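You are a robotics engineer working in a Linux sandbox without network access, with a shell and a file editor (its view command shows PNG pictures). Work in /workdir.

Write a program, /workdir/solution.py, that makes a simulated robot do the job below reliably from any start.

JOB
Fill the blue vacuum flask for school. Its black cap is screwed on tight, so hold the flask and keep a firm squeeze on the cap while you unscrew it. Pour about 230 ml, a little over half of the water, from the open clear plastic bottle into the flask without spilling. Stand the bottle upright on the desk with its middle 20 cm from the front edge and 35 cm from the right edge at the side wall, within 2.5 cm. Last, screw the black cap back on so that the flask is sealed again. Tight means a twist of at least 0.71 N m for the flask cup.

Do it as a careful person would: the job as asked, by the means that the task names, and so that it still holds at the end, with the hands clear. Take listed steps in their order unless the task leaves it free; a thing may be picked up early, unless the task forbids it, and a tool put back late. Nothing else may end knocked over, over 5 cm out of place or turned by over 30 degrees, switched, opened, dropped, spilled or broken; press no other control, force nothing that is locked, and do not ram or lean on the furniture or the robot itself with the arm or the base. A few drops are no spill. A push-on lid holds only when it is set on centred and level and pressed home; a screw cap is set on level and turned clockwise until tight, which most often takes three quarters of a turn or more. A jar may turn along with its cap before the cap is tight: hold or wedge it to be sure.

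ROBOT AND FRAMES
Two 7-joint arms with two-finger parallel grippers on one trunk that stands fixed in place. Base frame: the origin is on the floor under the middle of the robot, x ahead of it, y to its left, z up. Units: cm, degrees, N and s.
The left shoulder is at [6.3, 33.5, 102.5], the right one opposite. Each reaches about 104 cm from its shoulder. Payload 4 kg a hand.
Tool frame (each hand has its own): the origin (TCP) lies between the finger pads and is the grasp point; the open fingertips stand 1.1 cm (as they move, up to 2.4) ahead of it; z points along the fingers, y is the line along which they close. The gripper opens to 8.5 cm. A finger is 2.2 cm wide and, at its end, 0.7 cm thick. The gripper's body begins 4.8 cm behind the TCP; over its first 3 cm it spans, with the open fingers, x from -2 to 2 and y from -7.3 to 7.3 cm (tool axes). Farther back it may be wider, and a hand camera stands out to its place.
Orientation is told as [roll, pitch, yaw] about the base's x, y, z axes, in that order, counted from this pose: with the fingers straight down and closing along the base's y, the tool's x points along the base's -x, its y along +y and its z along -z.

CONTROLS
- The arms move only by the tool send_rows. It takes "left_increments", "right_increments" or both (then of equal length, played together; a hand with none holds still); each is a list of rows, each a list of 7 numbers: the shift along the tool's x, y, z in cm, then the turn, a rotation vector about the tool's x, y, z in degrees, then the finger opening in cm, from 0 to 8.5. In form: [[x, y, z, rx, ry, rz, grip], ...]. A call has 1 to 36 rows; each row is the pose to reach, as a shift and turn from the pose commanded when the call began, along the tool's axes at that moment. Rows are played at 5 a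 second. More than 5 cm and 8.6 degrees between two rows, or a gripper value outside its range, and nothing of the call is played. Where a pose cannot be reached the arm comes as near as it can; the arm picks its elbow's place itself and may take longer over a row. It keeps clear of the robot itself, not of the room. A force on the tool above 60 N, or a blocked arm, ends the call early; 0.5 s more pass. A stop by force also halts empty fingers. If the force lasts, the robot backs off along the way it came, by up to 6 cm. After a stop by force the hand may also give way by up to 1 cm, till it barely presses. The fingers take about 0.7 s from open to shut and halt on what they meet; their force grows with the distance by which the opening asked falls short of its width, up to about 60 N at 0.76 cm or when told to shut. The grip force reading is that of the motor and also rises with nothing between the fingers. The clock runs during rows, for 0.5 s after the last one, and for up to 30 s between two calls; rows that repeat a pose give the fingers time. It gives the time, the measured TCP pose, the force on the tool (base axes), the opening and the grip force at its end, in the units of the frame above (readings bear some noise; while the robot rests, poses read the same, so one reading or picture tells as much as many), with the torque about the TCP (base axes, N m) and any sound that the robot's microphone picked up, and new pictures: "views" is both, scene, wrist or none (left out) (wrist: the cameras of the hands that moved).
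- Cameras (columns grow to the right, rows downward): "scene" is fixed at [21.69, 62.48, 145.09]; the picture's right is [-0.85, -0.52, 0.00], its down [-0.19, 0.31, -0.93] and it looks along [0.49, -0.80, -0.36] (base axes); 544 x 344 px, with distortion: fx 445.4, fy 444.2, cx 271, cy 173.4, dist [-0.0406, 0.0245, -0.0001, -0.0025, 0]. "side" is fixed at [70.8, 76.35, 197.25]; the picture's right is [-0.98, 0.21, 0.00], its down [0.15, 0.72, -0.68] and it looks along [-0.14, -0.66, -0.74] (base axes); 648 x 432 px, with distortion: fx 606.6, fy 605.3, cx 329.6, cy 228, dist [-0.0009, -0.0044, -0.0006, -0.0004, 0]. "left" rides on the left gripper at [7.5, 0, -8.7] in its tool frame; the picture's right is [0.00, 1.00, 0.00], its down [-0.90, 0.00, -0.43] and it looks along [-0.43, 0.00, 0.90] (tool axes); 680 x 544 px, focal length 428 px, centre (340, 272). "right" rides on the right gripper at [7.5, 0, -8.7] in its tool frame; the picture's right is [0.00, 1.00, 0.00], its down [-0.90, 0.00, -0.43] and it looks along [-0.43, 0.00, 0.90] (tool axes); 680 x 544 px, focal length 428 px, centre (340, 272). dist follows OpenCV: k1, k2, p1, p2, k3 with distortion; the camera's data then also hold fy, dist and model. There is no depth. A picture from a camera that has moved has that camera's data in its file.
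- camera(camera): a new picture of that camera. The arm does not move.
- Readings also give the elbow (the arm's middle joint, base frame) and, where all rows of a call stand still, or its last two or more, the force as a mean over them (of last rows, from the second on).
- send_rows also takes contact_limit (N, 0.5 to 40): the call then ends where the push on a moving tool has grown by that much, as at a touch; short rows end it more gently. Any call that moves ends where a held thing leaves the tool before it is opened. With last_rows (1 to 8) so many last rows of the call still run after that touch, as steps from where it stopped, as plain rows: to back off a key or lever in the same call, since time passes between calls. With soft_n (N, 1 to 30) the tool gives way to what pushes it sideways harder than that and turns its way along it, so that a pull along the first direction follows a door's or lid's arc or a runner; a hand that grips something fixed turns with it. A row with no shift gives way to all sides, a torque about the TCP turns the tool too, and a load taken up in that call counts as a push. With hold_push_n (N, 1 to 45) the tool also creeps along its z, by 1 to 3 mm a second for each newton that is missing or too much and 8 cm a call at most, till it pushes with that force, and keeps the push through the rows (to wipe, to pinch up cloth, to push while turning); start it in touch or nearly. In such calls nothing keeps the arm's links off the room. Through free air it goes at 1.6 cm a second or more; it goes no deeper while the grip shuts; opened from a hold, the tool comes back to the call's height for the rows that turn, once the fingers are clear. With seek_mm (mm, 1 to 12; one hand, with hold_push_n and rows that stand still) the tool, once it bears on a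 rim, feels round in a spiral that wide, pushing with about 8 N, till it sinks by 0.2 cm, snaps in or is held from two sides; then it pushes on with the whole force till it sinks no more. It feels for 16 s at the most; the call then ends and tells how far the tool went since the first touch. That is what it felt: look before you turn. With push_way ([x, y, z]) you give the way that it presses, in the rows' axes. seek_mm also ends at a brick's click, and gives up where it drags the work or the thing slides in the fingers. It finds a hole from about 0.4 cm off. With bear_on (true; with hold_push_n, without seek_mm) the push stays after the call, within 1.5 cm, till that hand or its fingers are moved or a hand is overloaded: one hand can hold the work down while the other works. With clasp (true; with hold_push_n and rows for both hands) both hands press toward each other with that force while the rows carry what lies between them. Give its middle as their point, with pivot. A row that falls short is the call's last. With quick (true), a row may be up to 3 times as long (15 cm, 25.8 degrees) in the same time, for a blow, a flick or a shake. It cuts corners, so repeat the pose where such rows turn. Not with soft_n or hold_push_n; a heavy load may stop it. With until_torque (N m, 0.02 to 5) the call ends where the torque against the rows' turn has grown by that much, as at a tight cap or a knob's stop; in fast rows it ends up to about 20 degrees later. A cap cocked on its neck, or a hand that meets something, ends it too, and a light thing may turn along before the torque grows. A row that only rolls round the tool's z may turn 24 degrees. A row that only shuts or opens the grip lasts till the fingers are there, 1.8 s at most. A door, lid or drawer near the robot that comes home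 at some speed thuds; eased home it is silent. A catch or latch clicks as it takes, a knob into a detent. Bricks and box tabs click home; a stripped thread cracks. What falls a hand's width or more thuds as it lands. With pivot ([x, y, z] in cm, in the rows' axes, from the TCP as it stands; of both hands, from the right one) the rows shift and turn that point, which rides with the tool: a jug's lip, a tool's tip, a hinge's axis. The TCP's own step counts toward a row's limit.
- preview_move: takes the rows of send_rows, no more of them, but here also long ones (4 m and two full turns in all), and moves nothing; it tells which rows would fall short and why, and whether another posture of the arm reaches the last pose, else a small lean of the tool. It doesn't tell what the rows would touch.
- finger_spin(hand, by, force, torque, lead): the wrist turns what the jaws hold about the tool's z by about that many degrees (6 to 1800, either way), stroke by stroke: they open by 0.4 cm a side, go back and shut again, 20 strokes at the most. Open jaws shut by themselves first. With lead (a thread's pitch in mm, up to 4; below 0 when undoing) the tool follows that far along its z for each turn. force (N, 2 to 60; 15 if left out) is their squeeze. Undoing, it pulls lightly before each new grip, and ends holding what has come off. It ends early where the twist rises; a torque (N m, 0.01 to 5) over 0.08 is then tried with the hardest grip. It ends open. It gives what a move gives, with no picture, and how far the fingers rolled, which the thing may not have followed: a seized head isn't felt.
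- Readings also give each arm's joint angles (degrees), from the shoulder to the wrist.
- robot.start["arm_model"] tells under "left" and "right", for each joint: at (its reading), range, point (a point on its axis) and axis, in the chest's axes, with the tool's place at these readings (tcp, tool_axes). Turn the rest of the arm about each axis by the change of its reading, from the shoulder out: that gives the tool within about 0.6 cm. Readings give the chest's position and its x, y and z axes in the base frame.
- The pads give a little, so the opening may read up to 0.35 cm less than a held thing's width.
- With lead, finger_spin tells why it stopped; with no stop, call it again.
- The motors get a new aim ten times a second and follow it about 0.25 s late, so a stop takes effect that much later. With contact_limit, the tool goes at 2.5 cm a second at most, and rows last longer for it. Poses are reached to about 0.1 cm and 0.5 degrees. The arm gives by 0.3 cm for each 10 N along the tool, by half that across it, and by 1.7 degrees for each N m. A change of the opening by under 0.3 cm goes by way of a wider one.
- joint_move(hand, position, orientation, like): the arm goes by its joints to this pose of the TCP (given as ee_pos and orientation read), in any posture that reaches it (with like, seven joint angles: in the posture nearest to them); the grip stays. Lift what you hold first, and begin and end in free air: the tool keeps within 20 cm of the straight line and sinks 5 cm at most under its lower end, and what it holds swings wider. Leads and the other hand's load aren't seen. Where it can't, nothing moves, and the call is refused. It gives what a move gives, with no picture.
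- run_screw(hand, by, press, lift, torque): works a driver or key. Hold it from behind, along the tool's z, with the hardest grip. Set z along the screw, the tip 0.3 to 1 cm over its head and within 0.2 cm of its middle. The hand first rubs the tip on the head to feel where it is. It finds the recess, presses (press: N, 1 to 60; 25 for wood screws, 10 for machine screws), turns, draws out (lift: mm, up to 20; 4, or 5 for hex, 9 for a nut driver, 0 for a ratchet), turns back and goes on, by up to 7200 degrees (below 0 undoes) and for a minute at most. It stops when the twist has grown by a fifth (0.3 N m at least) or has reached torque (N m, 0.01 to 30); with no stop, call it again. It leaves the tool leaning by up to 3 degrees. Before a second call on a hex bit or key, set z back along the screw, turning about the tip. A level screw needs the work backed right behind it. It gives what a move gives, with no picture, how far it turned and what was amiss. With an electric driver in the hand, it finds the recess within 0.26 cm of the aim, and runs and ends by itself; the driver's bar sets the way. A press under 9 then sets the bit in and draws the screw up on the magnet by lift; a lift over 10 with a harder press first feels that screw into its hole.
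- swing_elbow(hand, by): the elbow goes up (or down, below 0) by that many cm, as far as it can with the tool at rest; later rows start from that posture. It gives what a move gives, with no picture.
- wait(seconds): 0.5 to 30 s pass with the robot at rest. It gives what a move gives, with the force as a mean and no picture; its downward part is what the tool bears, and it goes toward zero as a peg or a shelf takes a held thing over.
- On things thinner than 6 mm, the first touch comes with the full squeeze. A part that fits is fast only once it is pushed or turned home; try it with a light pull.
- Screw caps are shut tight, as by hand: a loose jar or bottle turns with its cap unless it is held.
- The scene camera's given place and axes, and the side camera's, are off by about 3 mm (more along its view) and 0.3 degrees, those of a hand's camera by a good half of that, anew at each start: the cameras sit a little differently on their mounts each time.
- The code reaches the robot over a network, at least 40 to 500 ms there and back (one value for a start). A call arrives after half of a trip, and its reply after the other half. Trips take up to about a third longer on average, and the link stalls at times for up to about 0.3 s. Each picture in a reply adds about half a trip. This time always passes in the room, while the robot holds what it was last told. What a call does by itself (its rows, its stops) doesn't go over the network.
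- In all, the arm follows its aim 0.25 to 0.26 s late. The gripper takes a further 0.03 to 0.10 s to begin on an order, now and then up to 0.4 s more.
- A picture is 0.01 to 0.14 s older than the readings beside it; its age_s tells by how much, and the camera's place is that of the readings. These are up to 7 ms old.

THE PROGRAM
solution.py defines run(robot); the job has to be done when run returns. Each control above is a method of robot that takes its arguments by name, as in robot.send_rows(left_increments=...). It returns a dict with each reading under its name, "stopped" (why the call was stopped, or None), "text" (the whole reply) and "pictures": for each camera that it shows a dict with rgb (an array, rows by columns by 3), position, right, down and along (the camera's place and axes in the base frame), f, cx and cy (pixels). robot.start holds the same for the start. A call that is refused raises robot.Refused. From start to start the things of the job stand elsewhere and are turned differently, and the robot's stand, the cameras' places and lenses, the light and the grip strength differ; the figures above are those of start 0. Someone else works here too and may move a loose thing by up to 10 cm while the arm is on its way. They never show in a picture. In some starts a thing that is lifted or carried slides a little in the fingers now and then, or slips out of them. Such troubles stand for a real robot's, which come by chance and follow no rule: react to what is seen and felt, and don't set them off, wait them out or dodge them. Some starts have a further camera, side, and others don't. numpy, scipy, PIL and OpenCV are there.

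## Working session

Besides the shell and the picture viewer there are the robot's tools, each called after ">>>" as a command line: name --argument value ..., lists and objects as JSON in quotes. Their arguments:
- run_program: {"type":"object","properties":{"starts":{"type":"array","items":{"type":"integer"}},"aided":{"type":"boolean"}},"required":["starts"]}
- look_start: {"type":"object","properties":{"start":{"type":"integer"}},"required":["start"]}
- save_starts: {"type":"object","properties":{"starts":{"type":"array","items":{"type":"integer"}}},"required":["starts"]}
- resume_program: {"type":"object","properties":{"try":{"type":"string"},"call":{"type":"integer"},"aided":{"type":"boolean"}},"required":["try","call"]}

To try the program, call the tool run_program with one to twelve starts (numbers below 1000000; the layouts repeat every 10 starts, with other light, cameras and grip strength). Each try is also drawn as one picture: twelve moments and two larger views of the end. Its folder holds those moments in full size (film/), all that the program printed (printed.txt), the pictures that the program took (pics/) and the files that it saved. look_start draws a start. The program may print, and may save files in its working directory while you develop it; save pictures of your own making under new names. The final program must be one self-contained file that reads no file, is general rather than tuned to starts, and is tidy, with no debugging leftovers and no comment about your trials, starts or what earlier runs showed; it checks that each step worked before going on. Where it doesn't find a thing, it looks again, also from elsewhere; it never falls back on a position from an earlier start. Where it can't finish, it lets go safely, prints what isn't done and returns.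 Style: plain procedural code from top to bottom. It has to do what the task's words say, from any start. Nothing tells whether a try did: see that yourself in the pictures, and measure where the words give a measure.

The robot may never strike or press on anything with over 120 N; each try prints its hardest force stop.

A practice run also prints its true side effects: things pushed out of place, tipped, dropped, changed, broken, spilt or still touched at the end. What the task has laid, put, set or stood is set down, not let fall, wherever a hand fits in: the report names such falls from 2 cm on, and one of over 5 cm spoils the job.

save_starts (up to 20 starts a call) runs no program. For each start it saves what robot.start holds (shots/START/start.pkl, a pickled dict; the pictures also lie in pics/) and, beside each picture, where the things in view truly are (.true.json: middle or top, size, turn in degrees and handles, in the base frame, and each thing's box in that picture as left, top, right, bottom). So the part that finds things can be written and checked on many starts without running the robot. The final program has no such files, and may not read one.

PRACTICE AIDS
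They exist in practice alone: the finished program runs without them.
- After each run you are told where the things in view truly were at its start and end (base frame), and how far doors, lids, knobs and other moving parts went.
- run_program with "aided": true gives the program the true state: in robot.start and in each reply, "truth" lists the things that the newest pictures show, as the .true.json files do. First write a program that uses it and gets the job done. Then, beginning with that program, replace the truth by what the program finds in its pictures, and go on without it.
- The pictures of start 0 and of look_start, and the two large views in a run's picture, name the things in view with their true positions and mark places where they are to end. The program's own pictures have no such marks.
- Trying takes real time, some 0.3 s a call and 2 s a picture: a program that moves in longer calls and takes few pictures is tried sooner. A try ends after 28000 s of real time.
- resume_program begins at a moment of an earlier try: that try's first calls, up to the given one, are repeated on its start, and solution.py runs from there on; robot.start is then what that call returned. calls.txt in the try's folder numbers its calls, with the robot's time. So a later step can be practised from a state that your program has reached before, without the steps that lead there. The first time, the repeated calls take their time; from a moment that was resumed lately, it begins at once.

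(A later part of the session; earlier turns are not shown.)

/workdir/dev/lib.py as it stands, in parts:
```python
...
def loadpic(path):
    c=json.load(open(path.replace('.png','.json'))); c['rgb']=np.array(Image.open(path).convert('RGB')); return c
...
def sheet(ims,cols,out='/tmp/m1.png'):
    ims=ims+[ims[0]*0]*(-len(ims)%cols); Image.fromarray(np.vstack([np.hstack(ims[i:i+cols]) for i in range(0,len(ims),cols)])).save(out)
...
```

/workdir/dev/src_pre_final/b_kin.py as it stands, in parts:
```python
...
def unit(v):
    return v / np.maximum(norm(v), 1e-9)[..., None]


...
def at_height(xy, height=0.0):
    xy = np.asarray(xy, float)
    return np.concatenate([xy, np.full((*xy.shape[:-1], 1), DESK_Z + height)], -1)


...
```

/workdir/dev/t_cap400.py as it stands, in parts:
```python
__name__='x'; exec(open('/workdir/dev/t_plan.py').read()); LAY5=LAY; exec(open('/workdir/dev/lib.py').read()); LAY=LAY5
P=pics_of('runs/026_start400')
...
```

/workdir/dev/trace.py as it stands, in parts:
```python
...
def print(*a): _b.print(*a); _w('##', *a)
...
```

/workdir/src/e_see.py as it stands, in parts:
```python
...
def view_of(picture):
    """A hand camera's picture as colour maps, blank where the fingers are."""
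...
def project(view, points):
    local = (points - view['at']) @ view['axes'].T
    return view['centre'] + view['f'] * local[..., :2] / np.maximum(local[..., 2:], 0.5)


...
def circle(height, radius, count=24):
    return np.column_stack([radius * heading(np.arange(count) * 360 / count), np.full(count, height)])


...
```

```bash
cd /workdir && cat dev/poured.py | head -40; cat > dev/t_level.py <<'EOF'
exec(open('/workdir/dev/lib.py').read())
R={509:((61.2,-5.2),(67.0,-15.0),213),502:((80.2,-2.5),(76.6,-15.4),245),503:((74.7,-26.4),(72.7,-15.7),216),505:((70.5,6.4),(72.1,-15.3),242)}
def crop(f,xy,heights,size=(300,480)):
    p=loadpic(f); v=view_of(p)
    P=project(v,at_height(xy)+np.concatenate([circle(0,3.4),circle(21.3,2)]))
    c=(P.min(0)+P.max(0))/2; k=min(size[0]/(np.ptp(P[:,0])+10),size[1]/(np.ptp(P[:,1])+10))
    M=np.array([[k,0,size[0]/2-k*c[0]],[0,k,size[1]/2-k*c[1]]]); im=cv2.warpAffine(p['rgb'],M,size,flags=cv2.INTER_CUBIC)
    im=np.ascontiguousarray((255*(im/255)**0.8).astype(np.uint8))
    d=unit(np.array(xy)-v['at'][:2]); 
    for h in heights:
        for sgn,col in ((1,(255,0,0)),):
            q=project(v,at_height(np.array(xy)+sgn*3.1*d,h))*k+M[:,2]
            cv2.line(im,(int(q[0])-6,int(q[1])),(int(q[0])+6,int(q[1])),col,1)
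            if h%2==0: cv2.putText(im,str(h),(int(q[0])+8,int(q[1])+4),0,0.35,col,1)
    return im
ims=[]
for s,(a,b,ml) in R.items():
    fs=sorted(glob.glob(f'runs/031_start{s}/pics/*_right.png'))
    first=[f for f in fs if not f.split('/')[-1].startswith('000')][1]
    ims.append((crop(first,a,range(2,16)),crop(fs[-1],b,range(2,16))))
sheet([i[0] for i in ims]+[i[1] for i in ims],4)
EOF
python dev/t_level.py
```

```text
_todo = still_to_do
def still_to_do(job):
    job['poured'] = 230.0
    return _todo(job)
```

View /tmp/m1.png

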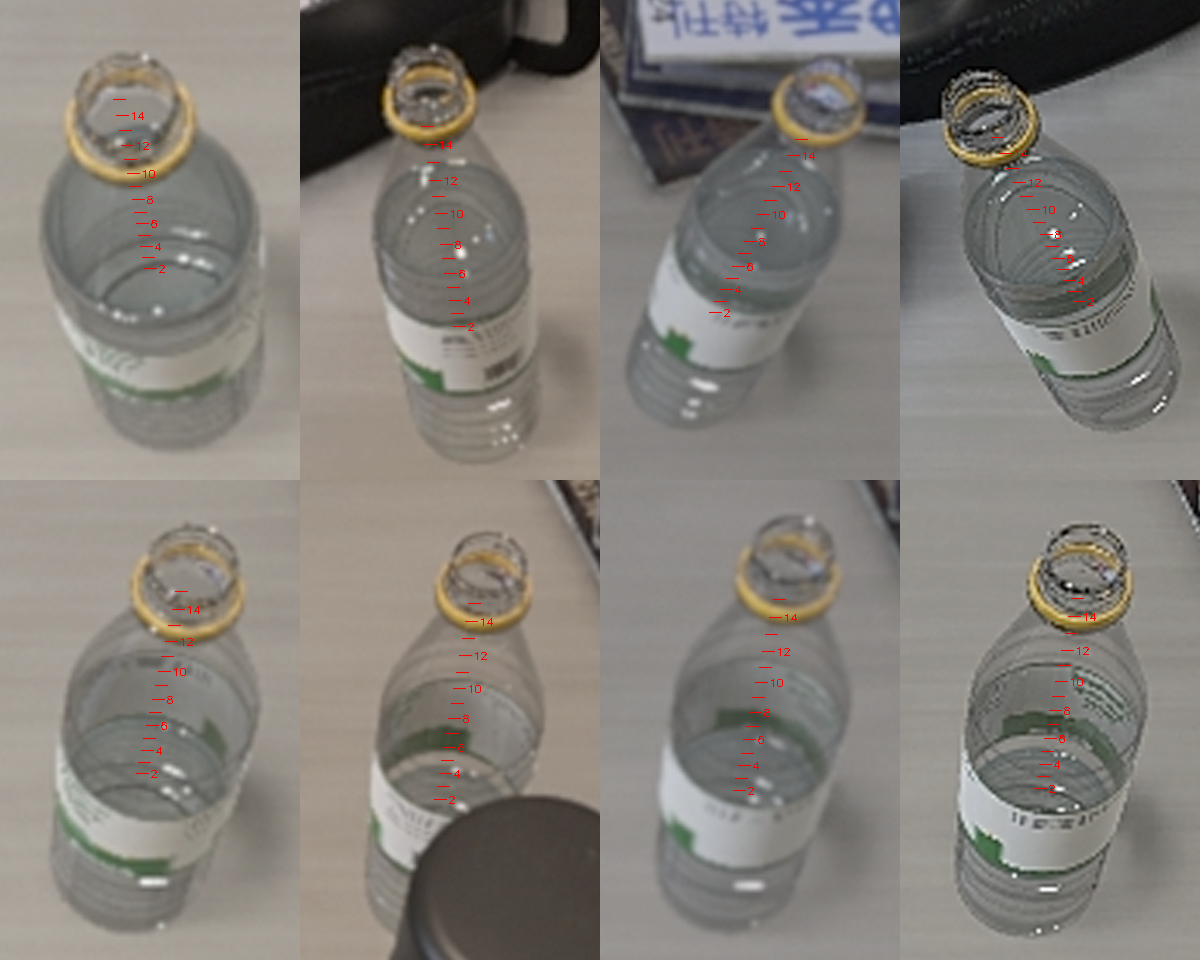

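```bash
cd /workdir && cat dev/trace.py; ls runs | tail -70 | tr '\n' ' '; for r in runs/02[5-7]_start40[1-4]; do echo == $r; grep -n "wait" $r/trace.txt | cut -c1-230 | head -12; grep ml $r/printed.txt; done
```

```text
# ======== development trace ========
import time as _time, builtins as _b
np.set_printoptions(precision=2, suppress=True, linewidth=200)
_FIRST = None
_log = open('trace.txt', 'w'); _T = {}; _t0 = _time.time(); _n = [0]
def _w(*a): _b.print(*a, file=_log, flush=True)
def print(*a): _b.print(*a); _w('##', *a)
def _fmt(v): return np.round(np.array(v, float), 2).tolist()
class _R:
    def __init__(s, r): s._r = r; s.start = r.start; s.Refused = r.Refused
    def __getattr__(s, name):
        def call(**k):
            import sys
            fr = sys._getframe(1); who = []
            while fr and len(who) < 4:
                who.append(fr.f_code.co_name); fr = fr.f_back
            _n[0] += 1
            r = getattr(s._r, name)(**k)
            h = k.get('hand') or k.get('camera') or ('left' if 'left_increments' in k else 'right' if 'right_increments' in k else _T.get('h', 'right')); _T['h'] = h
            o = f"[{_n[0]}] {_time.time()-_t0:.0f}s {'<'.join(who[1:])} {h[0].upper()}"
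            if name == 'camera':
                o += ' PIC ' + ' '.join(f"{t['name'].split()[-1]}{t['centre']}y{t['yaw']:.0f}t{t['tilt']}" for t in r.get('truth') or [] if t['name'] in ('vacuum flask', 'water bottle', 'flask cup'))
            else:
                o += f" t={r['t']} p={r[h+'_ee_pos']} F={r.get(h+'_mean force', r[h+'_force'])} T={r[h+'_torque']} g={r[h+'_finger_gap']}/{r[h+'_finger_force']:.0f}"
                if name == 'joint_move': o += f" q={np.round(r[h+'_joint angles'])} like={np.round(k['like'])}"
                elif name == 'send_rows' and len(k[h+'_increments']) > 8: o += f" q={np.round(r[h+'_joint angles'])}"
                ex = [l for l in r['text'].split('\n') if l and not l.startswith(('left_', 'right_', 'chest', 't:', 'left joints', 'right joints'))]
                if ex: o += ' ' + str(ex)
            _w(o); return r
        return call
_fit, _plan, _survey, _run = fit_edges, plan, survey, run
def fit_edges(name, views, foot, *a, **k):
    r = _fit(name, views, foot, *a, **k)
    if k.get('slack') != 0: _w('   fit', name, _fmt(foot), '->', _fmt(r[0]), _fmt(r[1]))
    return r
_ring = find_ring
def find_ring(view, expected, *a):
    r = _ring(view, expected, *a); _w('   ring', _fmt(expected), '->', None if r is None else _fmt(r - expected)); return r
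def plan(job, what, *a):
    t = _time.time(); w = _plan(job, what, *a)
    _w('   PLAN', what, f'{_time.time()-t:.0f}s', ' '.join(f"{k}={np.round(np.array(v, float), 1) if k != 'hand' else v}" for k, v in w.items() if k not in ('other', 'pose', 'joints', 'posture', 'hold_posture'))); return w
def survey(job):
    if _FIRST and 'first_views' not in job:
        import glob, json
        from PIL import Image
        fs = [f for f in sorted(glob.glob(f'/workdir/runs/{_FIRST}/pics/*.png')) if '/000' not in f][:5]
        job['first_views'] = [view_of({**json.load(open(f[:-3] + 'json')), 'rgb': np.array(Image.open(f).convert('RGB'))}) for f in fs]
    _survey(job); _w('   SURVEY', job['cap_on'], job['cap_lie'], _fmt(job['goal']), {k: _fmt(v) for k, v in job['things'].items()})
def run(robot):
    _run(_R(robot)); _b.print('real', round(_time.time() - _t0))
018_start109 018_start116 018_start119 020_start106 021_start100 022_start119 023_start100 024_start104 025_start102 025_start106 025_start11 025_start119 025_start300 025_start303 025_start304 025_start305 025_start307 025_start308 025_start309 025_start311 026_start400 026_start401 026_start402 026_start403 026_start404 026_start405 026_start406 026_start407 026_start408 026_start409 026_start417 026_start419 027_start400 028_start400 028_start401 028_start402 028_start403 028_start404 028_start405 028_start406 028_start407 028_start408 028_start409 028_start417 028_start419 029_start401 029_start403 029_start404 029_start405 029_start406 029_start407 029_start408 029_start409 030_start401 030_start404 030_start406 030_start407 030_start409 031_start500 031_start501 031_start502 031_start503 031_start504 031_start505 031_start506 031_start507 031_start508 031_start509 031_start510 031_start517 == runs/026_start401
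225 ml are in the flask.
== runs/026_start402
223 ml are in the flask.
== runs/026_start403
230 ml are in the flask.
== runs/026_start404
226 ml are in the flask.
```

```bash
cd /workdir && for r in runs/026_start40[0-9] runs/026_start419; do echo == $r; grep -E "weigh<|tilt_bottle" $r/trace.txt | sed -E 's/^\[([0-9]+)\] [0-9]+s ([a-z_]+)<([a-z_]+)[^ ]* (.) t=([0-9.]+) p=.*F=(\[[^]]*\]) T=(\[[^]]*\]).*/\1 \2<\3 t=\5 F=\6 T=\7/' | grep weigh | awk '{printf "%s %s %s %s %s %s %s| ", $3,$4,$5,$6,$7,$8,$9}'; echo; grep " ml" $r/printed.txt; done; grep -m1 -A0 "weigh<" runs/026_start401/trace.txt
```

```text
== runs/026_start400

== runs/026_start401

225 ml are in the flask.
== runs/026_start402

223 ml are in the flask.
== runs/026_start403

230 ml are in the flask.
== runs/026_start404

226 ml are in the flask.
== runs/026_start405

223 ml are in the flask.
== runs/026_start406

220 ml are in the flask.
== runs/026_start407

237 ml are in the flask.
== runs/026_start408

236 ml are in the flask.
== runs/026_start409

219 ml are in the flask.
== runs/026_start419

243 ml are in the flask.
```

```bash
cd /workdir && ls runs/026_start401; grep -n "pour" runs/026_start401/trace.txt | cut -c1-260 | head -30
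```

```text
calls.txt
film
film.png
pics
printed.txt
solution.py
trace.txt
80:   PLAN handle the bottle 25s cost=41.5 bottle_yaw=-54.0 bottle_pitch=10.3 bottle_look=37.0 pour_yaw=-26.4 pour_side=0.3 lift_in=30.5 bow_in=11.8 goal_yaw=-20.9 lift_out=11.0 bow_out=-5.8 hand=right
99:[83] 452s pour<move_bottle<do_step R PIC 
101:[84] 459s tilt_bottle<pour<move_bottle R t=217.7 p=[55.85, -12.94, 103.43] F=[0.5, 0.9, -4.4] T=[0.16, -0.06, -0.03] g=5.96/19 q=[ 52.  44.  -8. 105.  88.  92. -87.]
102:[85] 484s pour<move_bottle<do_step R t=233.3 p=[55.85, -13.03, 103.42] F=[0.04, 0.01, -4.07] T=[0.15, -0.09, 0.01] g=5.96/18
103:[86] 487s aim_lip<pour<move_bottle R PIC 
106:[87] 489s move<aim_lip<pour R t=234.3 p=[55.88, -12.93, 103.47] F=[0.1, 0.3, -3.4] T=[0.16, -0.08, 0.02] g=5.96/18
107:[88] 512s tilt_bottle<pour<move_bottle R t=236.2 p=[55.81, -13.28, 104.67] F=[-0.4, 0.7, -4.2] T=[0.13, -0.08, -0.01] g=5.96/19
108:[89] 785s tilt_bottle<pour<move_bottle R t=243.3 p=[55.77, -13.34, 106.19] F=[-0.6, 0.2, -3.6] T=[0.13, -0.04, -0.01] g=5.96/19 q=[ 52.  44.  -6. 104.  89.  95. -61.]
109:[90] 861s tilt_bottle<pour<move_bottle R t=244.9 p=[55.87, -13.26, 106.41] F=[-0.1, -0.3, -3.0] T=[0.06, -0.06, 0.03] g=5.96/18
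110:[91] 983s pour<move_bottle<do_step R t=247.9 p=[55.86, -13.25, 106.42] F=[-0.01, 0.12, -2.41] T=[0.05, -0.02, 0.0] g=5.96/19
111:[92] 1030s tilt_bottle<pour<move_bottle R t=249.1 p=[55.77, -13.25, 106.48] F=[-0.4, 0.5, -2.8] T=[0.06, -0.04, -0.01] g=5.96/18
112:[93] 1130s pour<move_bottle<do_step R t=252.2 p=[55.78, -13.25, 106.47] F=[-0.18, 0.0, -1.95] T=[0.1, -0.06, -0.02] g=5.96/18
113:[94] 1169s tilt_bottle<pour<move_bottle R t=254.0 p=[55.83, -13.12, 103.39] F=[-0.1, 0.3, -1.6] T=[0.14, -0.03, -0.01] g=5.96/18
114:[95] 1191s pour<move_bottle<do_step R t=264.6 p=[55.83, -13.1, 103.4] F=[-0.02, -0.08, -1.86] T=[0.09, -0.05, -0.03] g=5.96/18
116:[96] 1197s tilt_bottle<pour<move_bottle R t=267.1 p=[53.68, -17.52, 98.55] F=[-0.9, 1.4, -2.7] T=[0.01, 0.01, 0.0] g=5.96/18 q=[  47.   41.  -10.  124.   97.   84. -164.]
```

```bash
cd /workdir && python - <<'EOF'
import re,glob,numpy as np
np.set_printoptions(precision=3,suppress=True,linewidth=200)
H={15:[],10:[],2:[]}
for r in sorted(glob.glob('runs/02[56]_start*')):
    try: L=open(r+'/trace.txt').read().split('\n')
    except: continue
    out=[];prev=None
    for l in L:
        m=re.search(r' t=([\d.]+) p=.*?F=(\[[^]]*\]) T=(\[[^]]*\])',l)
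        if not m: continue
        t=float(m[1]);F=eval(m[2])
        if re.search(r's pour<move_bottle',l):
            d=t-prev; out.append(f'{d:.0f}s:{F[2]:.2f}({F[0]:.2f},{F[1]:.2f})')
            H[15 if d>14 else 10 if d>9 else 2].append(F[:2])
        prev=t
    if out: print(r[5:],' '.join(out),[l for l in L if 'ml are' in l])
for k,v in H.items(): v=np.array(v); print(k,len(v),v.mean(0),v.std(0))
EOF
```

```text
025_start102 16s:-4.12(-0.04,0.00) 3s:-2.51(-0.05,0.02) 3s:-1.98(0.10,0.24) 11s:-1.97(0.07,0.09) ['## 219 ml are in the flask.']
025_start106 16s:-4.11(-0.03,0.03) 3s:-2.50(0.07,0.19) 3s:-2.12(-0.26,-0.01) 3s:-2.02(-0.15,0.07) 3s:-1.84(-0.16,-0.04) 11s:-1.79(0.00,-0.09) ['## 236 ml are in the flask.']
025_start11 16s:-4.16(-0.01,0.01) 3s:-2.60(0.02,-0.04) 3s:-2.13(0.08,0.14) 3s:-1.90(-0.28,0.18) 10s:-1.86(-0.04,-0.03) ['## 234 ml are in the flask.']
025_start119 16s:-4.09(0.02,-0.02) 3s:-2.28(-0.12,-0.08) 3s:-1.89(-0.01,0.06) 10s:-1.93(-0.06,-0.04) ['## 220 ml are in the flask.']
025_start300 16s:-4.12(-0.01,0.00) 3s:-2.27(-0.02,0.01) 3s:-2.06(0.13,0.04) 3s:-2.01(0.01,0.06) 3s:-1.68(-0.03,0.13) 11s:-1.80(-0.04,-0.02) ['## 236 ml are in the flask.']
025_start303 16s:-4.07(-0.01,-0.04) 3s:-2.40(0.11,-0.04) 3s:-2.01(0.02,0.03) 3s:-1.83(0.08,0.11) 11s:-1.76(-0.03,0.01) ['## 235 ml are in the flask.']
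025_start304 16s:-4.13(-0.04,0.00) 3s:-2.58(-0.24,0.00) 3s:-2.00(0.12,0.10) 11s:-2.04(-0.05,-0.03) ['## 213 ml are in the flask.']
025_start305 15s:-4.10(0.01,-0.02) 3s:-2.50(-0.10,-0.01) 3s:-2.06(0.08,0.03) 3s:-1.73(-0.09,0.09) 11s:-1.77(-0.07,0.02) ['## 237 ml are in the flask.']
025_start307 16s:-4.24(0.00,0.01) 3s:-2.46(0.03,0.03) 3s:-2.12(0.06,0.09) 11s:-1.98(0.05,0.00) ['## 230 ml are in the flask.']
025_start308 16s:-4.12(0.03,-0.01) 3s:-2.37(-0.06,0.05) 3s:-2.09(0.06,0.08) 3s:-1.94(-0.01,-0.20) 11s:-1.87(0.01,0.00) ['## 229 ml are in the flask.']
025_start309 16s:-4.14(0.09,0.00) 3s:-2.55(-0.08,-0.10) 3s:-1.95(-0.04,-0.02) 10s:-1.98(-0.03,-0.05) ['## 220 ml are in the flask.']
025_start311 16s:-4.10(-0.03,-0.03) 3s:-2.40(-0.21,0.00) 3s:-2.08(0.13,0.06) 3s:-1.91(-0.06,0.00) 11s:-1.83(0.08,0.03) ['## 231 ml are in the flask.']
026_start401 16s:-4.07(0.04,0.01) 3s:-2.41(-0.01,0.12) 3s:-1.95(-0.18,0.00) 11s:-1.86(-0.02,-0.08) ['## 225 ml are in the flask.']
026_start402 16s:-4.12(0.00,-0.01) 3s:-2.33(-0.09,-0.03) 4s:-2.11(0.14,-0.04) 3s:-1.95(0.04,0.01) 11s:-1.93(0.10,0.06) ['## 223 ml are in the flask.']
026_start403 16s:-4.13(-0.01,-0.06) 3s:-2.47(-0.03,0.08) 3s:-1.96(0.06,-0.02) 11s:-1.87(-0.02,-0.04) ['## 230 ml are in the flask.']
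026_start404 16s:-4.08(-0.04,-0.02) 3s:-2.38(0.03,-0.06) 3s:-1.94(0.04,0.06) 10s:-1.86(-0.01,0.01) ['## 226 ml are in the flask.']
026_start405 16s:-4.13(-0.02,0.02) 3s:-2.23(-0.02,-0.13) 3s:-2.01(-0.21,-0.05) 11s:-1.94(0.05,0.00) ['## 223 ml are in the flask.']
026_start406 16s:-4.15(0.00,0.00) 3s:-2.28(-0.06,-0.17) 3s:-1.99(-0.12,-0.01) 11s:-1.99(0.03,0.04) ['## 220 ml are in the flask.']
026_start407 16s:-4.15(-0.06,-0.04) 3s:-2.43(0.01,0.14) 3s:-2.09(-0.11,-0.12) 3s:-1.71(0.02,0.06) 11s:-1.82(0.07,-0.04) ['## 237 ml are in the flask.']
026_start408 16s:-4.15(0.00,0.00) 3s:-2.42(-0.06,-0.02) 3s:-2.28(-0.05,-0.04) 3s:-1.69(-0.06,0.00) 11s:-1.83(0.01,-0.01) ['## 236 ml are in the flask.']
026_start409 16s:-4.14(0.02,0.09) 3s:-2.32(0.06,-0.03) 3s:-1.86(-0.15,0.04) 11s:-1.99(-0.03,-0.05) ['## 219 ml are in the flask.']
026_start419 16s:-4.15(0.07,0.00) 3s:-2.45(-0.01,-0.03) 3s:-2.09(0.04,-0.07) 3s:-1.78(0.02,0.05) 10s:-1.77(0.09,-0.16) ['## 243 ml are in the flask.']
15 22 [-0.001 -0.004] [0.035 0.029]
10 22 [ 0.007 -0.017] [0.051 0.052]
2 57 [-0.028  0.018] [0.102 0.084]
```

>>> run_program --starts '[7310,8421,9532,10643,21754,32865,43976,54087,65198,76209,87312,98426]' --aided false

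```text
start 7310: the program ran to its end; ended at 413 s after 172 calls; force stops 0; side effects: none; picture: runs/032_start7310/film.png
truly, at the start (base frame, cm): vacuum flask middle [77.4, 8.8, 90.6], turned 146.0 degrees; water bottle middle [74.8, -1.1, 88.6], turned -179.0 degrees; desk front strip top [70.5, 19.0, 78.0], turned -90.0 degrees; light switch rocker middle [21.3, -48.6, 129.3], turned to 7.0 degrees (shut -7.0, open 7.0); second light switch rocker middle [18.6, -48.6, 129.3], turned to 7.0 degrees (shut -7.0, open 7.0)
truly, at the end (base frame, cm): vacuum flask middle [77.4, 8.6, 90.6], turned 145.0 degrees; water bottle middle [77.0, -14.8, 88.6], turned 158.0 degrees; desk front strip top [70.5, 19.0, 78.0], turned -90.0 degrees; light switch rocker middle [21.3, -48.6, 129.3], turned to 7.0 degrees (shut -7.0, open 7.0); second light switch rocker middle [18.6, -48.6, 129.3], turned to 7.0 degrees (shut -7.0, open 7.0)
truly, parts that move: light switch rocker turns from -7 (shut) to 7 (open) degrees: 7 at the start, 7 to 7 on the way, 7 at the end; second light switch rocker turns from -7 (shut) to 7 (open) degrees: 7 at the start, 7 to 7 on the way, 7 at the end; backpack zip pull turns from 0 (shut) to 175 (open) degrees: 24.9 at the start, 24.9 to 24.9 on the way, 24.9 at the end; document case lid turns from 0 (shut) to 175 (open) degrees: -0 at the start, -0 to -0 on the way, -0 at the end; top drawer unit drawer slides from 0 (shut) to 445 (open) mm: 0 at the start, 0 to 0 on the way, 0 at the end; dark brown magazine cover turns from 0 (shut) to 180 (open) degrees: -0 at the start, -0 to -0 on the way, -0 at the end; white basketball magazine cover turns from 0 (shut) to 180 (open) degrees: -0 at the start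, -0 to -0 on the way, -0 at the end; navy magazine cover turns from 0 (shut) to 180 (open) degrees: -0 at the start, -0 to -0 on the way, -0 at the end
The cap is off after 390 degrees.
234 ml are in the flask.
The cap is tight after 355 degrees, with 1.01 N m.
The job is done.

start 8421: the program ran to its end; ended at 437 s after 171 calls; force stops 0; side effects: none; picture: runs/032_start8421/film.png
truly, at the start (base frame, cm): vacuum flask middle [60.0, -3.9, 90.6], turned -22.0 degrees; water bottle middle [54.6, -23.1, 88.6], turned -8.0 degrees; desk front strip top [60.5, 14.0, 78.0], turned -90.0 degrees; flask cup middle [60.0, -3.9, 101.2], turned -22.0 degrees; light switch rocker middle [11.3, -53.6, 129.3], turned to 7.0 degrees (shut -7.0, open 7.0); second light switch rocker middle [8.6, -53.6, 129.3], turned to 7.0 degrees (shut -7.0, open 7.0)
truly, at the end (base frame, cm): vacuum flask middle [59.9, -4.0, 90.6], turned -29.0 degrees; water bottle middle [67.0, -20.0, 88.6], turned 27.0 degrees; desk front strip top [60.5, 14.0, 78.0], turned -90.0 degrees; light switch rocker middle [11.3, -53.6, 129.3], turned to 7.0 degrees (shut -7.0, open 7.0); second light switch rocker middle [8.6, -53.6, 129.3], turned to 7.0 degrees (shut -7.0, open 7.0); flask cup middle [59.9, -4.0, 101.2], turned -20.0 degrees
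truly, parts that move: light switch rocker turns from -7 (shut) to 7 (open) degrees: 7 at the start, 7 to 7 on the way, 7 at the end; second light switch rocker turns from -7 (shut) to 7 (open) degrees: 7 at the start, 7 to 7 on the way, 7 at the end; backpack zip pull turns from 0 (shut) to 175 (open) degrees: 24.9 at the start, 24.9 to 24.9 on the way, 24.9 at the end; document case lid turns from 0 (shut) to 175 (open) degrees: -0 at the start, -0 to -0 on the way, -0 at the end; top drawer unit drawer slides from 0 (shut) to 445 (open) mm: 0 at the start, 0 to 0 on the way, 0 at the end; dark brown magazine cover turns from 0 (shut) to 180 (open) degrees: -0 at the start, -0 to -0 on the way, -0 at the end; white basketball magazine cover turns from 0 (shut) to 180 (open) degrees: -0 at the start, -0 to -0 on the way, -0 at the end; navy magazine cover turns from 0 (shut) to 180 (open) degrees: -0 at the start, -0 to -0 on the way, -0 at the end
The cap is off after 392 degrees.
226 ml are in the flask.
The cap is tight after 359 degrees, with 0.98 N m.
The job is done.

start 9532: the program ran to its end; ended at 417 s after 165 calls; force stops 0; side effects: none; picture: runs/032_start9532/film.png
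truly, at the start (base frame, cm): vacuum flask middle [61.1, -15.1, 90.6], turned -99.0 degrees; water bottle middle [80.2, -2.5, 88.6], turned -173.0 degrees; desk front strip top [70.5, 19.0, 78.0], turned -90.0 degrees; light switch rocker middle [21.3, -48.6, 129.3], turned to 7.0 degrees (shut -7.0, open 7.0); second light switch rocker middle [18.6, -48.6, 129.3], turned to 7.0 degrees (shut -7.0, open 7.0); flask cup middle [61.1, -15.1, 101.2], turned -99.0 degrees
truly, at the end (base frame, cm): vacuum flask middle [61.3, -14.8, 90.6], turned -98.0 degrees; water bottle middle [77.0, -14.8, 88.6], turned 174.0 degrees; desk front strip top [70.5, 19.0, 78.0], turned -90.0 degrees; second light switch rocker middle [18.6, -48.6, 129.3], turned to 7.0 degrees (shut -7.0, open 7.0); flask cup middle [61.3, -14.8, 101.2], turned -61.0 degrees
truly, parts that move: light switch rocker turns from -7 (shut) to 7 (open) degrees: 7 at the start, 7 to 7 on the way, 7 at the end; second light switch rocker turns from -7 (shut) to 7 (open) degrees: 7 at the start, 7 to 7 on the way, 7 at the end; top drawer unit drawer slides from 0 (shut) to 445 (open) mm: 0 at the start, 0 to 0 on the way, 0 at the end; backpack zip pull turns from 0 (shut) to 175 (open) degrees: 24.9 at the start, 24.9 to 24.9 on the way, 24.9 at the end; document case lid turns from 0 (shut) to 175 (open) degrees: -0 at the start, -0 to -0 on the way, -0 at the end; dark brown magazine cover turns from 0 (shut) to 180 (open) degrees: -0 at the start, -0 to -0 on the way, -0 at the end; white basketball magazine cover turns from 0 (shut) to 180 (open) degrees: -0 at the start, -0 to -0 on the way, -0 at the end; navy magazine cover turns from 0 (shut) to 180 (open) degrees: -0 at the start, -0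 to -0 on the way, -0 at the end
The cap is off after 391 degrees.
231 ml are in the flask.
The cap is tight after 356 degrees, with 1.19 N m.
The job is done.

start 10643: the program ran to its end; ended at 423 s after 171 calls; force stops 0; side effects: none; picture: runs/032_start10643/film.png
truly, at the start (base frame, cm): vacuum flask middle [77.6, 15.9, 90.6], turned 110.0 degrees; water bottle middle [74.7, -26.4, 88.6], turned 44.0 degrees; desk front strip top [65.5, 19.0, 78.0], turned -90.0 degrees; light switch rocker middle [16.3, -48.6, 129.3], turned to 7.0 degrees (shut -7.0, open 7.0); second light switch rocker middle [13.6, -48.6, 129.3], turned to 7.0 degrees (shut -7.0, open 7.0)
truly, at the end (base frame, cm): vacuum flask middle [77.6, 16.0, 90.6], turned 107.0 degrees; water bottle middle [71.9, -15.0, 88.6], turned 37.0 degrees; desk front strip top [65.5, 19.0, 78.0], turned -90.0 degrees; light switch rocker middle [16.3, -48.6, 129.3], turned to 7.0 degrees (shut -7.0, open 7.0); second light switch rocker middle [13.6, -48.6, 129.3], turned to 7.0 degrees (shut -7.0, open 7.0)
truly, parts that move: light switch rocker turns from -7 (shut) to 7 (open) degrees: 7 at the start, 7 to 7 on the way, 7 at the end; second light switch rocker turns from -7 (shut) to 7 (open) degrees: 7 at the start, 7 to 7 on the way, 7 at the end; backpack zip pull turns from 0 (shut) to 175 (open) degrees: 24.9 at the start, 24.9 to 24.9 on the way, 24.9 at the end; document case lid turns from 0 (shut) to 175 (open) degrees: -0 at the start, -0 to -0 on the way, -0 at the end; top drawer unit drawer slides from 0 (shut) to 445 (open) mm: 0 at the start, 0 to 0 on the way, 0 at the end; dark brown magazine cover turns from 0 (shut) to 180 (open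) degrees: -0 at the start, -0 to -0 on the way, -0 at the end; white basketball magazine cover turns from 0 (shut) to 180 (open) degrees: -0 at the start, -0 to -0 on the way, -0 at the end; navy magazine cover turns from 0 (shut) to 180 (open) degrees: -0 at the start, -0 to -0 on the way, -0 at the end
The cap is off after 416 degrees.
225 ml are in the flask.
The cap is tight after 352 degrees, with 0.97 N m.
The job is done.

start 21754: the program ran to its end; ended at 525 s after 205 calls; force stops 0; side effects: none; picture: runs/032_start21754/film.png
truly, at the start (base frame, cm): vacuum flask middle [64.1, 21.8, 90.6], turned 46.0 degrees; water bottle middle [56.3, 5.6, 88.6], turned 119.0 degrees; desk front strip top [65.5, 14.0, 78.0], turned -90.0 degrees; flask cup middle [64.1, 21.8, 101.2], turned 46.0 degrees
truly, at the end (base frame, cm): vacuum flask middle [64.2, 21.6, 90.6], turned 44.0 degrees; water bottle middle [71.9, -20.3, 88.6], turned 100.0 degrees; desk front strip top [65.5, 14.0, 78.0], turned -90.0 degrees; light switch rocker middle [16.3, -53.6, 129.3], turned to 7.0 degrees (shut -7.0, open 7.0); second light switch rocker middle [13.6, -53.6, 129.3], turned to 7.0 degrees (shut -7.0, open 7.0)
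truly, parts that move: backpack zip pull turns from 0 (shut) to 175 (open) degrees: 24.9 at the start, 24.9 to 24.9 on the way, 24.9 at the end; document case lid turns from 0 (shut) to 175 (open) degrees: -0 at the start, -0 to -0 on the way, -0 at the end; top drawer unit drawer slides from 0 (shut) to 445 (open) mm: 0 at the start, 0 to 0 on the way, 0 at the end; dark brown magazine cover turns from 0 (shut) to 180 (open) degrees: -0 at the start, -0 to -0 on the way, -0 at the end; white basketball magazine cover turns from 0 (shut) to 180 (open) degrees: -0 at the start, -0 to -0 on the way, -0 at the end; navy magazine cover turns from 0 (shut) to 180 (open) degrees: -0 at the start, -0 to -0 on the way, -0 at the end; thick reading book cover turns from 0 (shut) to 180 (open) degrees: -0 at the start, -0 to -0 on the way, -0 at the end; magazine with the red title cover turns from 0 (shut) to 180 (open) degrees: -0 at the start, -0 to -0 on the way, -0 at the end
The cap is off after 368 degrees.
217 ml are in the flask.
Setback: the left hand was stopped: stopped in row 8 (left hand): the held thing left the tool; the commanded pose is now the measured one.
Setback: the left hand was stopped: stopped in row 12 (left hand): the held thing left the tool; the commanded pose is now the measured one.
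Giving up: there is no free way to pick up the cap.
Not done: stand the cap up, screw the cap on.

start 32865: the program ran to its end; ended at 471 s after 198 calls; force stops 0; side effects: none; picture: runs/032_start32865/film.png
truly, at the start (base frame, cm): vacuum flask middle [76.6, 22.0, 90.6], turned -154.0 degrees; water bottle middle [70.5, 6.4, 88.6], turned 62.0 degrees; desk front strip top [65.5, 19.0, 78.0], turned -90.0 degrees; second light switch rocker middle [13.6, -48.6, 129.3], turned to 7.0 degrees (shut -7.0, open 7.0)
truly, at the end (base frame, cm): vacuum flask middle [76.7, 21.6, 90.6], turned -163.0 degrees; water bottle middle [72.4, -15.7, 88.6], turned 45.0 degrees; desk front strip top [65.5, 19.0, 78.0], turned -90.0 degrees; light switch rocker middle [16.3, -48.6, 129.3], turned to 7.0 degrees (shut -7.0, open 7.0); second light switch rocker middle [13.6, -48.6, 129.3], turned to 7.0 degrees (shut -7.0, open 7.0); flask cup middle [76.7, 21.6, 101.2], turned -131.0 degrees
truly, parts that move: second light switch rocker turns from -7 (shut) to 7 (open) degrees: 7 at the start, 7 to 7 on the way, 7 at the end; backpack zip pull turns from 0 (shut) to 175 (open) degrees: 24.9 at the start, 24.9 to 24.9 on the way, 24.9 at the end; document case lid turns from 0 (shut) to 175 (open) degrees: -0 at the start, -0 to -0 on the way, -0 at the end; green exercise book cover turns from 0 (shut) to 180 (open) degrees: -0 at the start, -0 to -0 on the way, -0 at the end; top drawer unit drawer slides from 0 (shut) to 445 (open) mm: 0 at the start, 0 to 0 on the way, 0 at the end; dark brown magazine cover turns from 0 (shut) to 180 (open) degrees: -0 at the start, -0 to -0 on the way, -0 at the end; white basketball magazine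 cover turns from 0 (shut) to 180 (open) degrees: -0 at the start, -0 to -0 on the way, -0 at the end; navy magazine cover turns from 0 (shut) to 180 (open) degrees: -0 at the start, -0 to -0 on the way, -0 at the end
The cap is off after 393 degrees.
Setback: the left hand was stopped: stopped in row 4 (left hand): the held thing left the tool; the commanded pose is now the measured one.
243 ml are in the flask.
The cap is tight after 363 degrees, with 1.03 N m.
The job is done.

start 43976: the program ran to its end; ended at 385 s after 158 calls; force stops 0; side effects: none; picture: runs/032_start43976/film.png
truly, at the start (base frame, cm): vacuum flask middle [54.9, 21.0, 90.6], turned 104.0 degrees; water bottle middle [54.7, -16.7, 88.6], turned 155.0 degrees; desk front strip top [60.5, 19.0, 78.0], turned -90.0 degrees; flask cup middle [54.9, 21.0, 101.2], turned 104.0 degrees
truly, at the end (base frame, cm): vacuum flask middle [54.6, 21.4, 90.6], turned 105.0 degrees; water bottle middle [66.9, -14.9, 88.6], turned 159.0 degrees; desk front strip top [60.5, 19.0, 78.0], turned -90.0 degrees; flask cup middle [54.6, 21.4, 101.2], turned 168.0 degrees; light switch rocker middle [11.3, -48.6, 129.3], turned to 7.0 degrees (shut -7.0, open 7.0)
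truly, parts that move: backpack zip pull turns from 0 (shut) to 175 (open) degrees: 24.9 at the start, 24.9 to 24.9 on the way, 24.9 at the end; document case lid turns from 0 (shut) to 175 (open) degrees: -0 at the start, -0 to -0 on the way, -0 at the end; top drawer unit drawer slides from 0 (shut) to 445 (open) mm: 0 at the start, 0 to 0 on the way, 0 at the end; dark brown magazine cover turns from 0 (shut) to 180 (open) degrees: -0 at the start, -0 to -0 on the way, -0 at the end; white basketball magazine cover turns from 0 (shut) to 180 (open) degrees: -0 at the start, -0 to -0 on the way, -0 at the end; navy magazine cover turns from 0 (shut) to 180 (open) degrees: -0 at the start, -0 to -0 on the way, -0 at the end; thick reading book cover turns from 0 (shut) to 180 (open) degrees: -0 at the start, -0 to -0 on the way, -0 at the end; magazine with the red title cover turns from 0 (shut) to 180 (open) degrees: -0 at the start, -0 to -0 on the way, -0 at the end
The cap is off after 388 degrees.
216 ml are in the flask.
The cap is tight after 353 degrees, with 1.05 N m.
The job is done.

start 54087: the program ran to its end; ended at 426 s after 170 calls; force stops 0; side effects: none; picture: runs/032_start54087/film.png
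truly, at the start (base frame, cm): vacuum flask middle [62.7, 41.0, 90.6], turned 46.0 degrees; water bottle middle [74.3, 21.8, 88.6], turned 113.0 degrees; desk front strip top [65.5, 19.0, 78.0], turned -90.0 degrees; flask cup middle [62.7, 41.0, 101.2], turned 46.0 degrees
truly, at the end (base frame, cm): vacuum flask middle [62.9, 41.0, 90.6], turned 44.0 degrees; water bottle middle [72.0, -15.3, 88.6], turned 57.0 degrees; desk front strip top [65.5, 19.0, 78.0], turned -90.0 degrees; light switch rocker middle [16.3, -48.6, 129.3], turned to 7.0 degrees (shut -7.0, open 7.0); second light switch rocker middle [13.6, -48.6, 129.3], turned to 7.0 degrees (shut -7.0, open 7.0); flask cup middle [62.9, 41.0, 101.2], turned 60.0 degrees
truly, parts that move: light switch rocker turns from -7 (shut) to 7 (open) degrees: 7 at the start, 7 to 7 on the way, 7 at the end; second light switch rocker turns from -7 (shut) to 7 (open) degrees: 7 at the start, 7 to 7 on the way, 7 at the end; backpack zip pull turns from 0 (shut) to 175 (open) degrees: 24.9 at the start, 24.9 to 24.9 on the way, 24.9 at the end; document case lid turns from 0 (shut) to 175 (open) degrees: -0 at the start, -0 to -0 on the way, -0 at the end; top drawer unit drawer slides from 0 (shut) to 445 (open) mm: 0 at the start, 0 to 0 on the way, 0 at the end; green exercise book cover turns from 0 (shut) to 180 (open) degrees: -0 at the start, -0 to -0 on the way, -0 at the end; dark brown magazine cover turns from 0 (shut) to 180 (open) degrees: -0 at the start, -0 to -0 on the way, -0 at the end; white basketball magazine cover turns from 0 (shut) to 180 (open) degrees: -0 at the start, -0 to -0 on the way, -0 at the end
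The cap is off after 373 degrees.
239 ml are in the flask.
The cap is tight after 354 degrees, with 0.97 N m.
The job is done.

start 65198: the program ran to its end; ended at 399 s after 166 calls; force stops 0; side effects: none; picture: runs/032_start65198/film.png
truly, at the start (base frame, cm): vacuum flask middle [71.3, 16.0, 90.6], turned -122.0 degrees; water bottle middle [63.5, -16.7, 88.6], turned 144.0 degrees; desk front strip top [65.5, 19.0, 78.0], turned -90.0 degrees; flask cup middle [71.3, 16.0, 101.2], turned -122.0 degrees
truly, at the end (base frame, cm): vacuum flask middle [71.2, 15.9, 90.6], turned -111.0 degrees; water bottle middle [71.9, -15.5, 88.6], turned 135.0 degrees; desk front strip top [65.5, 19.0, 78.0], turned -90.0 degrees; light switch rocker middle [16.3, -48.6, 129.3], turned to 7.0 degrees (shut -7.0, open 7.0); second light switch rocker middle [13.6, -48.6, 129.3], turned to 7.0 degrees (shut -7.0, open 7.0); flask cup middle [71.2, 15.9, 101.2], turned -61.0 degrees
truly, parts that move: backpack zip pull turns from 0 (shut) to 175 (open) degrees: 24.9 at the start, 24.9 to 24.9 on the way, 24.9 at the end; document case lid turns from 0 (shut) to 175 (open) degrees: -0 at the start, -0 to -0 on the way, -0 at the end; top drawer unit drawer slides from 0 (shut) to 445 (open) mm: 0 at the start, 0 to 0 on the way, 0 at the end; dark brown magazine cover turns from 0 (shut) to 180 (open) degrees: -0 at the start, -0 to -0 on the way, -0 at the end; white basketball magazine cover turns from 0 (shut) to 180 (open) degrees: -0 at the start, -0 to -0 on the way, -0 at the end; navy magazine cover turns from 0 (shut) to 180 (open) degrees: -0 at the start, -0 to -0 on the way, -0 at the end; thick reading book cover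 turns from 0 (shut) to 180 (open) degrees: -0 at the start, -0 to -0 on the way, -0 at the end; magazine with the red title cover turns from 0 (shut) to 180 (open) degrees: -0 at the start, -0 to -0 on the way, -0 at the end
The cap is off after 412 degrees.
245 ml are in the flask.
The cap is tight after 354 degrees, with 1.08 N m.
The job is done.

start 76209: the program ran to its end; ended at 404 s after 163 calls; force stops 0; side effects: none; picture: runs/032_start76209/film.png
truly, at the start (base frame, cm): vacuum flask middle [71.8, 26.0, 90.6], turned 25.0 degrees; water bottle middle [61.2, -5.2, 88.6], turned -121.0 degrees; desk front strip top [60.5, 19.0, 78.0], turned -90.0 degrees
truly, at the end (base frame, cm): vacuum flask middle [71.8, 26.0, 90.6], turned 23.0 degrees; water bottle middle [67.2, -15.2, 88.6], turned -116.0 degrees; desk front strip top [60.5, 19.0, 78.0], turned -90.0 degrees; second light switch rocker middle [8.6, -48.6, 129.3], turned to 7.0 degrees (shut -7.0, open 7.0); flask cup middle [71.8, 26.0, 101.2], turned 70.0 degrees
truly, parts that move: second light switch rocker turns from -7 (shut) to 7 (open) degrees: 7 at the start, 7 to 7 on the way, 7 at the end; backpack zip pull turns from 0 (shut) to 175 (open) degrees: 24.9 at the start, 24.9 to 24.9 on the way, 24.9 at the end; document case lid turns from 0 (shut) to 175 (open) degrees: -0 at the start, -0 to -0 on the way, -0 at the end; top drawer unit drawer slides from 0 (shut) to 445 (open) mm: 0 at the start, 0 to 0 on the way, 0 at the end; light switch rocker turns from -7 (shut) to 7 (open) degrees: 7 at the start, 7 to 7 on the way, 7 at the end; dark brown magazine cover turns from 0 (shut) to 180 (open) degrees: -0 at the start, -0 to -0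 on the way, -0 at the end; white basketball magazine cover turns from 0 (shut) to 180 (open) degrees: -0 at the start, -0 to -0 on the way, -0 at the end; navy magazine cover turns from 0 (shut) to 180 (open) degrees: -0 at the start, -0 to -0 on the way, -0 at the end
The cap is off after 363 degrees.
236 ml are in the flask.
The cap is tight after 358 degrees, with 1.00 N m.
The job is done.

start 87312: the program ran to its end; ended at 464 s after 174 calls; force stops 0; side effects: none; picture: runs/032_start87312/film.png
truly, at the start (base frame, cm): vacuum flask middle [61.1, -15.1, 90.6], turned -99.0 degrees; water bottle middle [80.2, -2.5, 88.6], turned -173.0 degrees; desk front strip top [70.5, 19.0, 78.0], turned -90.0 degrees; light switch rocker middle [21.3, -48.6, 129.3], turned to 7.0 degrees (shut -7.0, open 7.0); second light switch rocker middle [18.6, -48.6, 129.3], turned to 7.0 degrees (shut -7.0, open 7.0); flask cup middle [61.1, -15.1, 101.2], turned -99.0 degrees
truly, at the end (base frame, cm): vacuum flask middle [61.4, -15.0, 90.6], turned -97.0 degrees; water bottle middle [76.8, -15.4, 88.6], turned 126.0 degrees; desk front strip top [70.5, 19.0, 78.0], turned -90.0 degrees; light switch rocker middle [21.3, -48.6, 129.3], turned to 7.0 degrees (shut -7.0, open 7.0); second light switch rocker middle [18.6, -48.6, 129.3], turned to 7.0 degrees (shut -7.0, open 7.0); flask cup middle [61.4, -15.0, 101.2], turned -77.0 degrees
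truly, parts that move: light switch rocker turns from -7 (shut) to 7 (open) degrees: 7 at the start, 7 to 7 on the way, 7 at the end; second light switch rocker turns from -7 (shut) to 7 (open) degrees: 7 at the start, 7 to 7 on the way, 7 at the end; top drawer unit drawer slides from 0 (shut) to 445 (open) mm: 0 at the start, 0 to 0 on the way, 0 at the end; backpack zip pull turns from 0 (shut) to 175 (open) degrees: 24.9 at the start, 24.9 to 24.9 on the way, 24.9 at the end; document case lid turns from 0 (shut) to 175 (open) degrees: -0 at the start, -0 to -0 on the way, -0 at the end; dark brown magazine cover turns from 0 (shut) to 180 (open) degrees: -0 at the start, -0 to -0 on the way, -0 at the end; white basketball magazine cover turns from 0 (shut) to 180 (open) degrees: -0 at the start, -0 to -0 on the way, -0 at the end; navy magazine cover turns from 0 (shut) to 180 (open) degrees: -0 at the start, -0 to -0 on the way, -0 at the end
The cap is off after 367 degrees.
221 ml are in the flask.
The cap is tight after 354 degrees, with 1.00 N m.
The job is done.

start 98426: the program ran to its end; ended at 503 s after 166 calls; force stops 0; side effects: none; picture: runs/032_start98426/film.png
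truly, at the start (base frame, cm): vacuum flask middle [54.9, 21.0, 90.6], turned 104.0 degrees; water bottle middle [54.7, -16.7, 88.6], turned 155.0 degrees; desk front strip top [60.5, 19.0, 78.0], turned -90.0 degrees; flask cup middle [54.9, 21.0, 101.2], turned 104.0 degrees; light switch rocker middle [11.3, -48.6, 129.3], turned to 7.0 degrees (shut -7.0, open 7.0)
truly, at the end (base frame, cm): vacuum flask middle [54.8, 20.9, 90.6], turned 101.0 degrees; water bottle middle [67.2, -15.2, 88.6], turned 147.0 degrees; desk front strip top [60.5, 19.0, 78.0], turned -90.0 degrees; flask cup middle [54.8, 20.9, 101.2], turned 173.0 degrees; light switch rocker middle [11.3, -48.6, 129.3], turned to 7.0 degrees (shut -7.0, open 7.0); second light switch rocker middle [8.6, -48.6, 129.3], turned to 7.0 degrees (shut -7.0, open 7.0)
truly, parts that move: light switch rocker turns from -7 (shut) to 7 (open) degrees: 7 at the start, 7 to 7 on the way, 7 at the end; second light switch rocker turns from -7 (shut) to 7 (open) degrees: 7 at the start, 7 to 7 on the way, 7 at the end; backpack zip pull turns from 0 (shut) to 175 (open) degrees: 24.9 at the start, 24.9 to 24.9 on the way, 24.9 at the end; document case lid turns from 0 (shut) to 175 (open) degrees: -0 at the start, -0 to -0 on the way, -0 at the end; top drawer unit drawer slides from 0 (shut) to 445 (open) mm: 0 at the start, 0 to 0 on the way, 0 at the end; dark brown magazine cover turns from 0 (shut) to 180 (open) degrees: -0 at the start, -0 to -0 on the way, -0 at the end; white basketball magazine cover turns from 0 (shut) to 180 (open) degrees: -0 at the start, -0 to -0 on the way, -0 at the end; navy magazine cover turns from 0 (shut) to 180 (open) degrees: -0 at the start, -0 to -0 on the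 way, -0 at the end
The cap is off after 448 degrees.
220 ml are in the flask.
The cap is tight after 356 degrees, with 1.00 N m.
The job is done.
```

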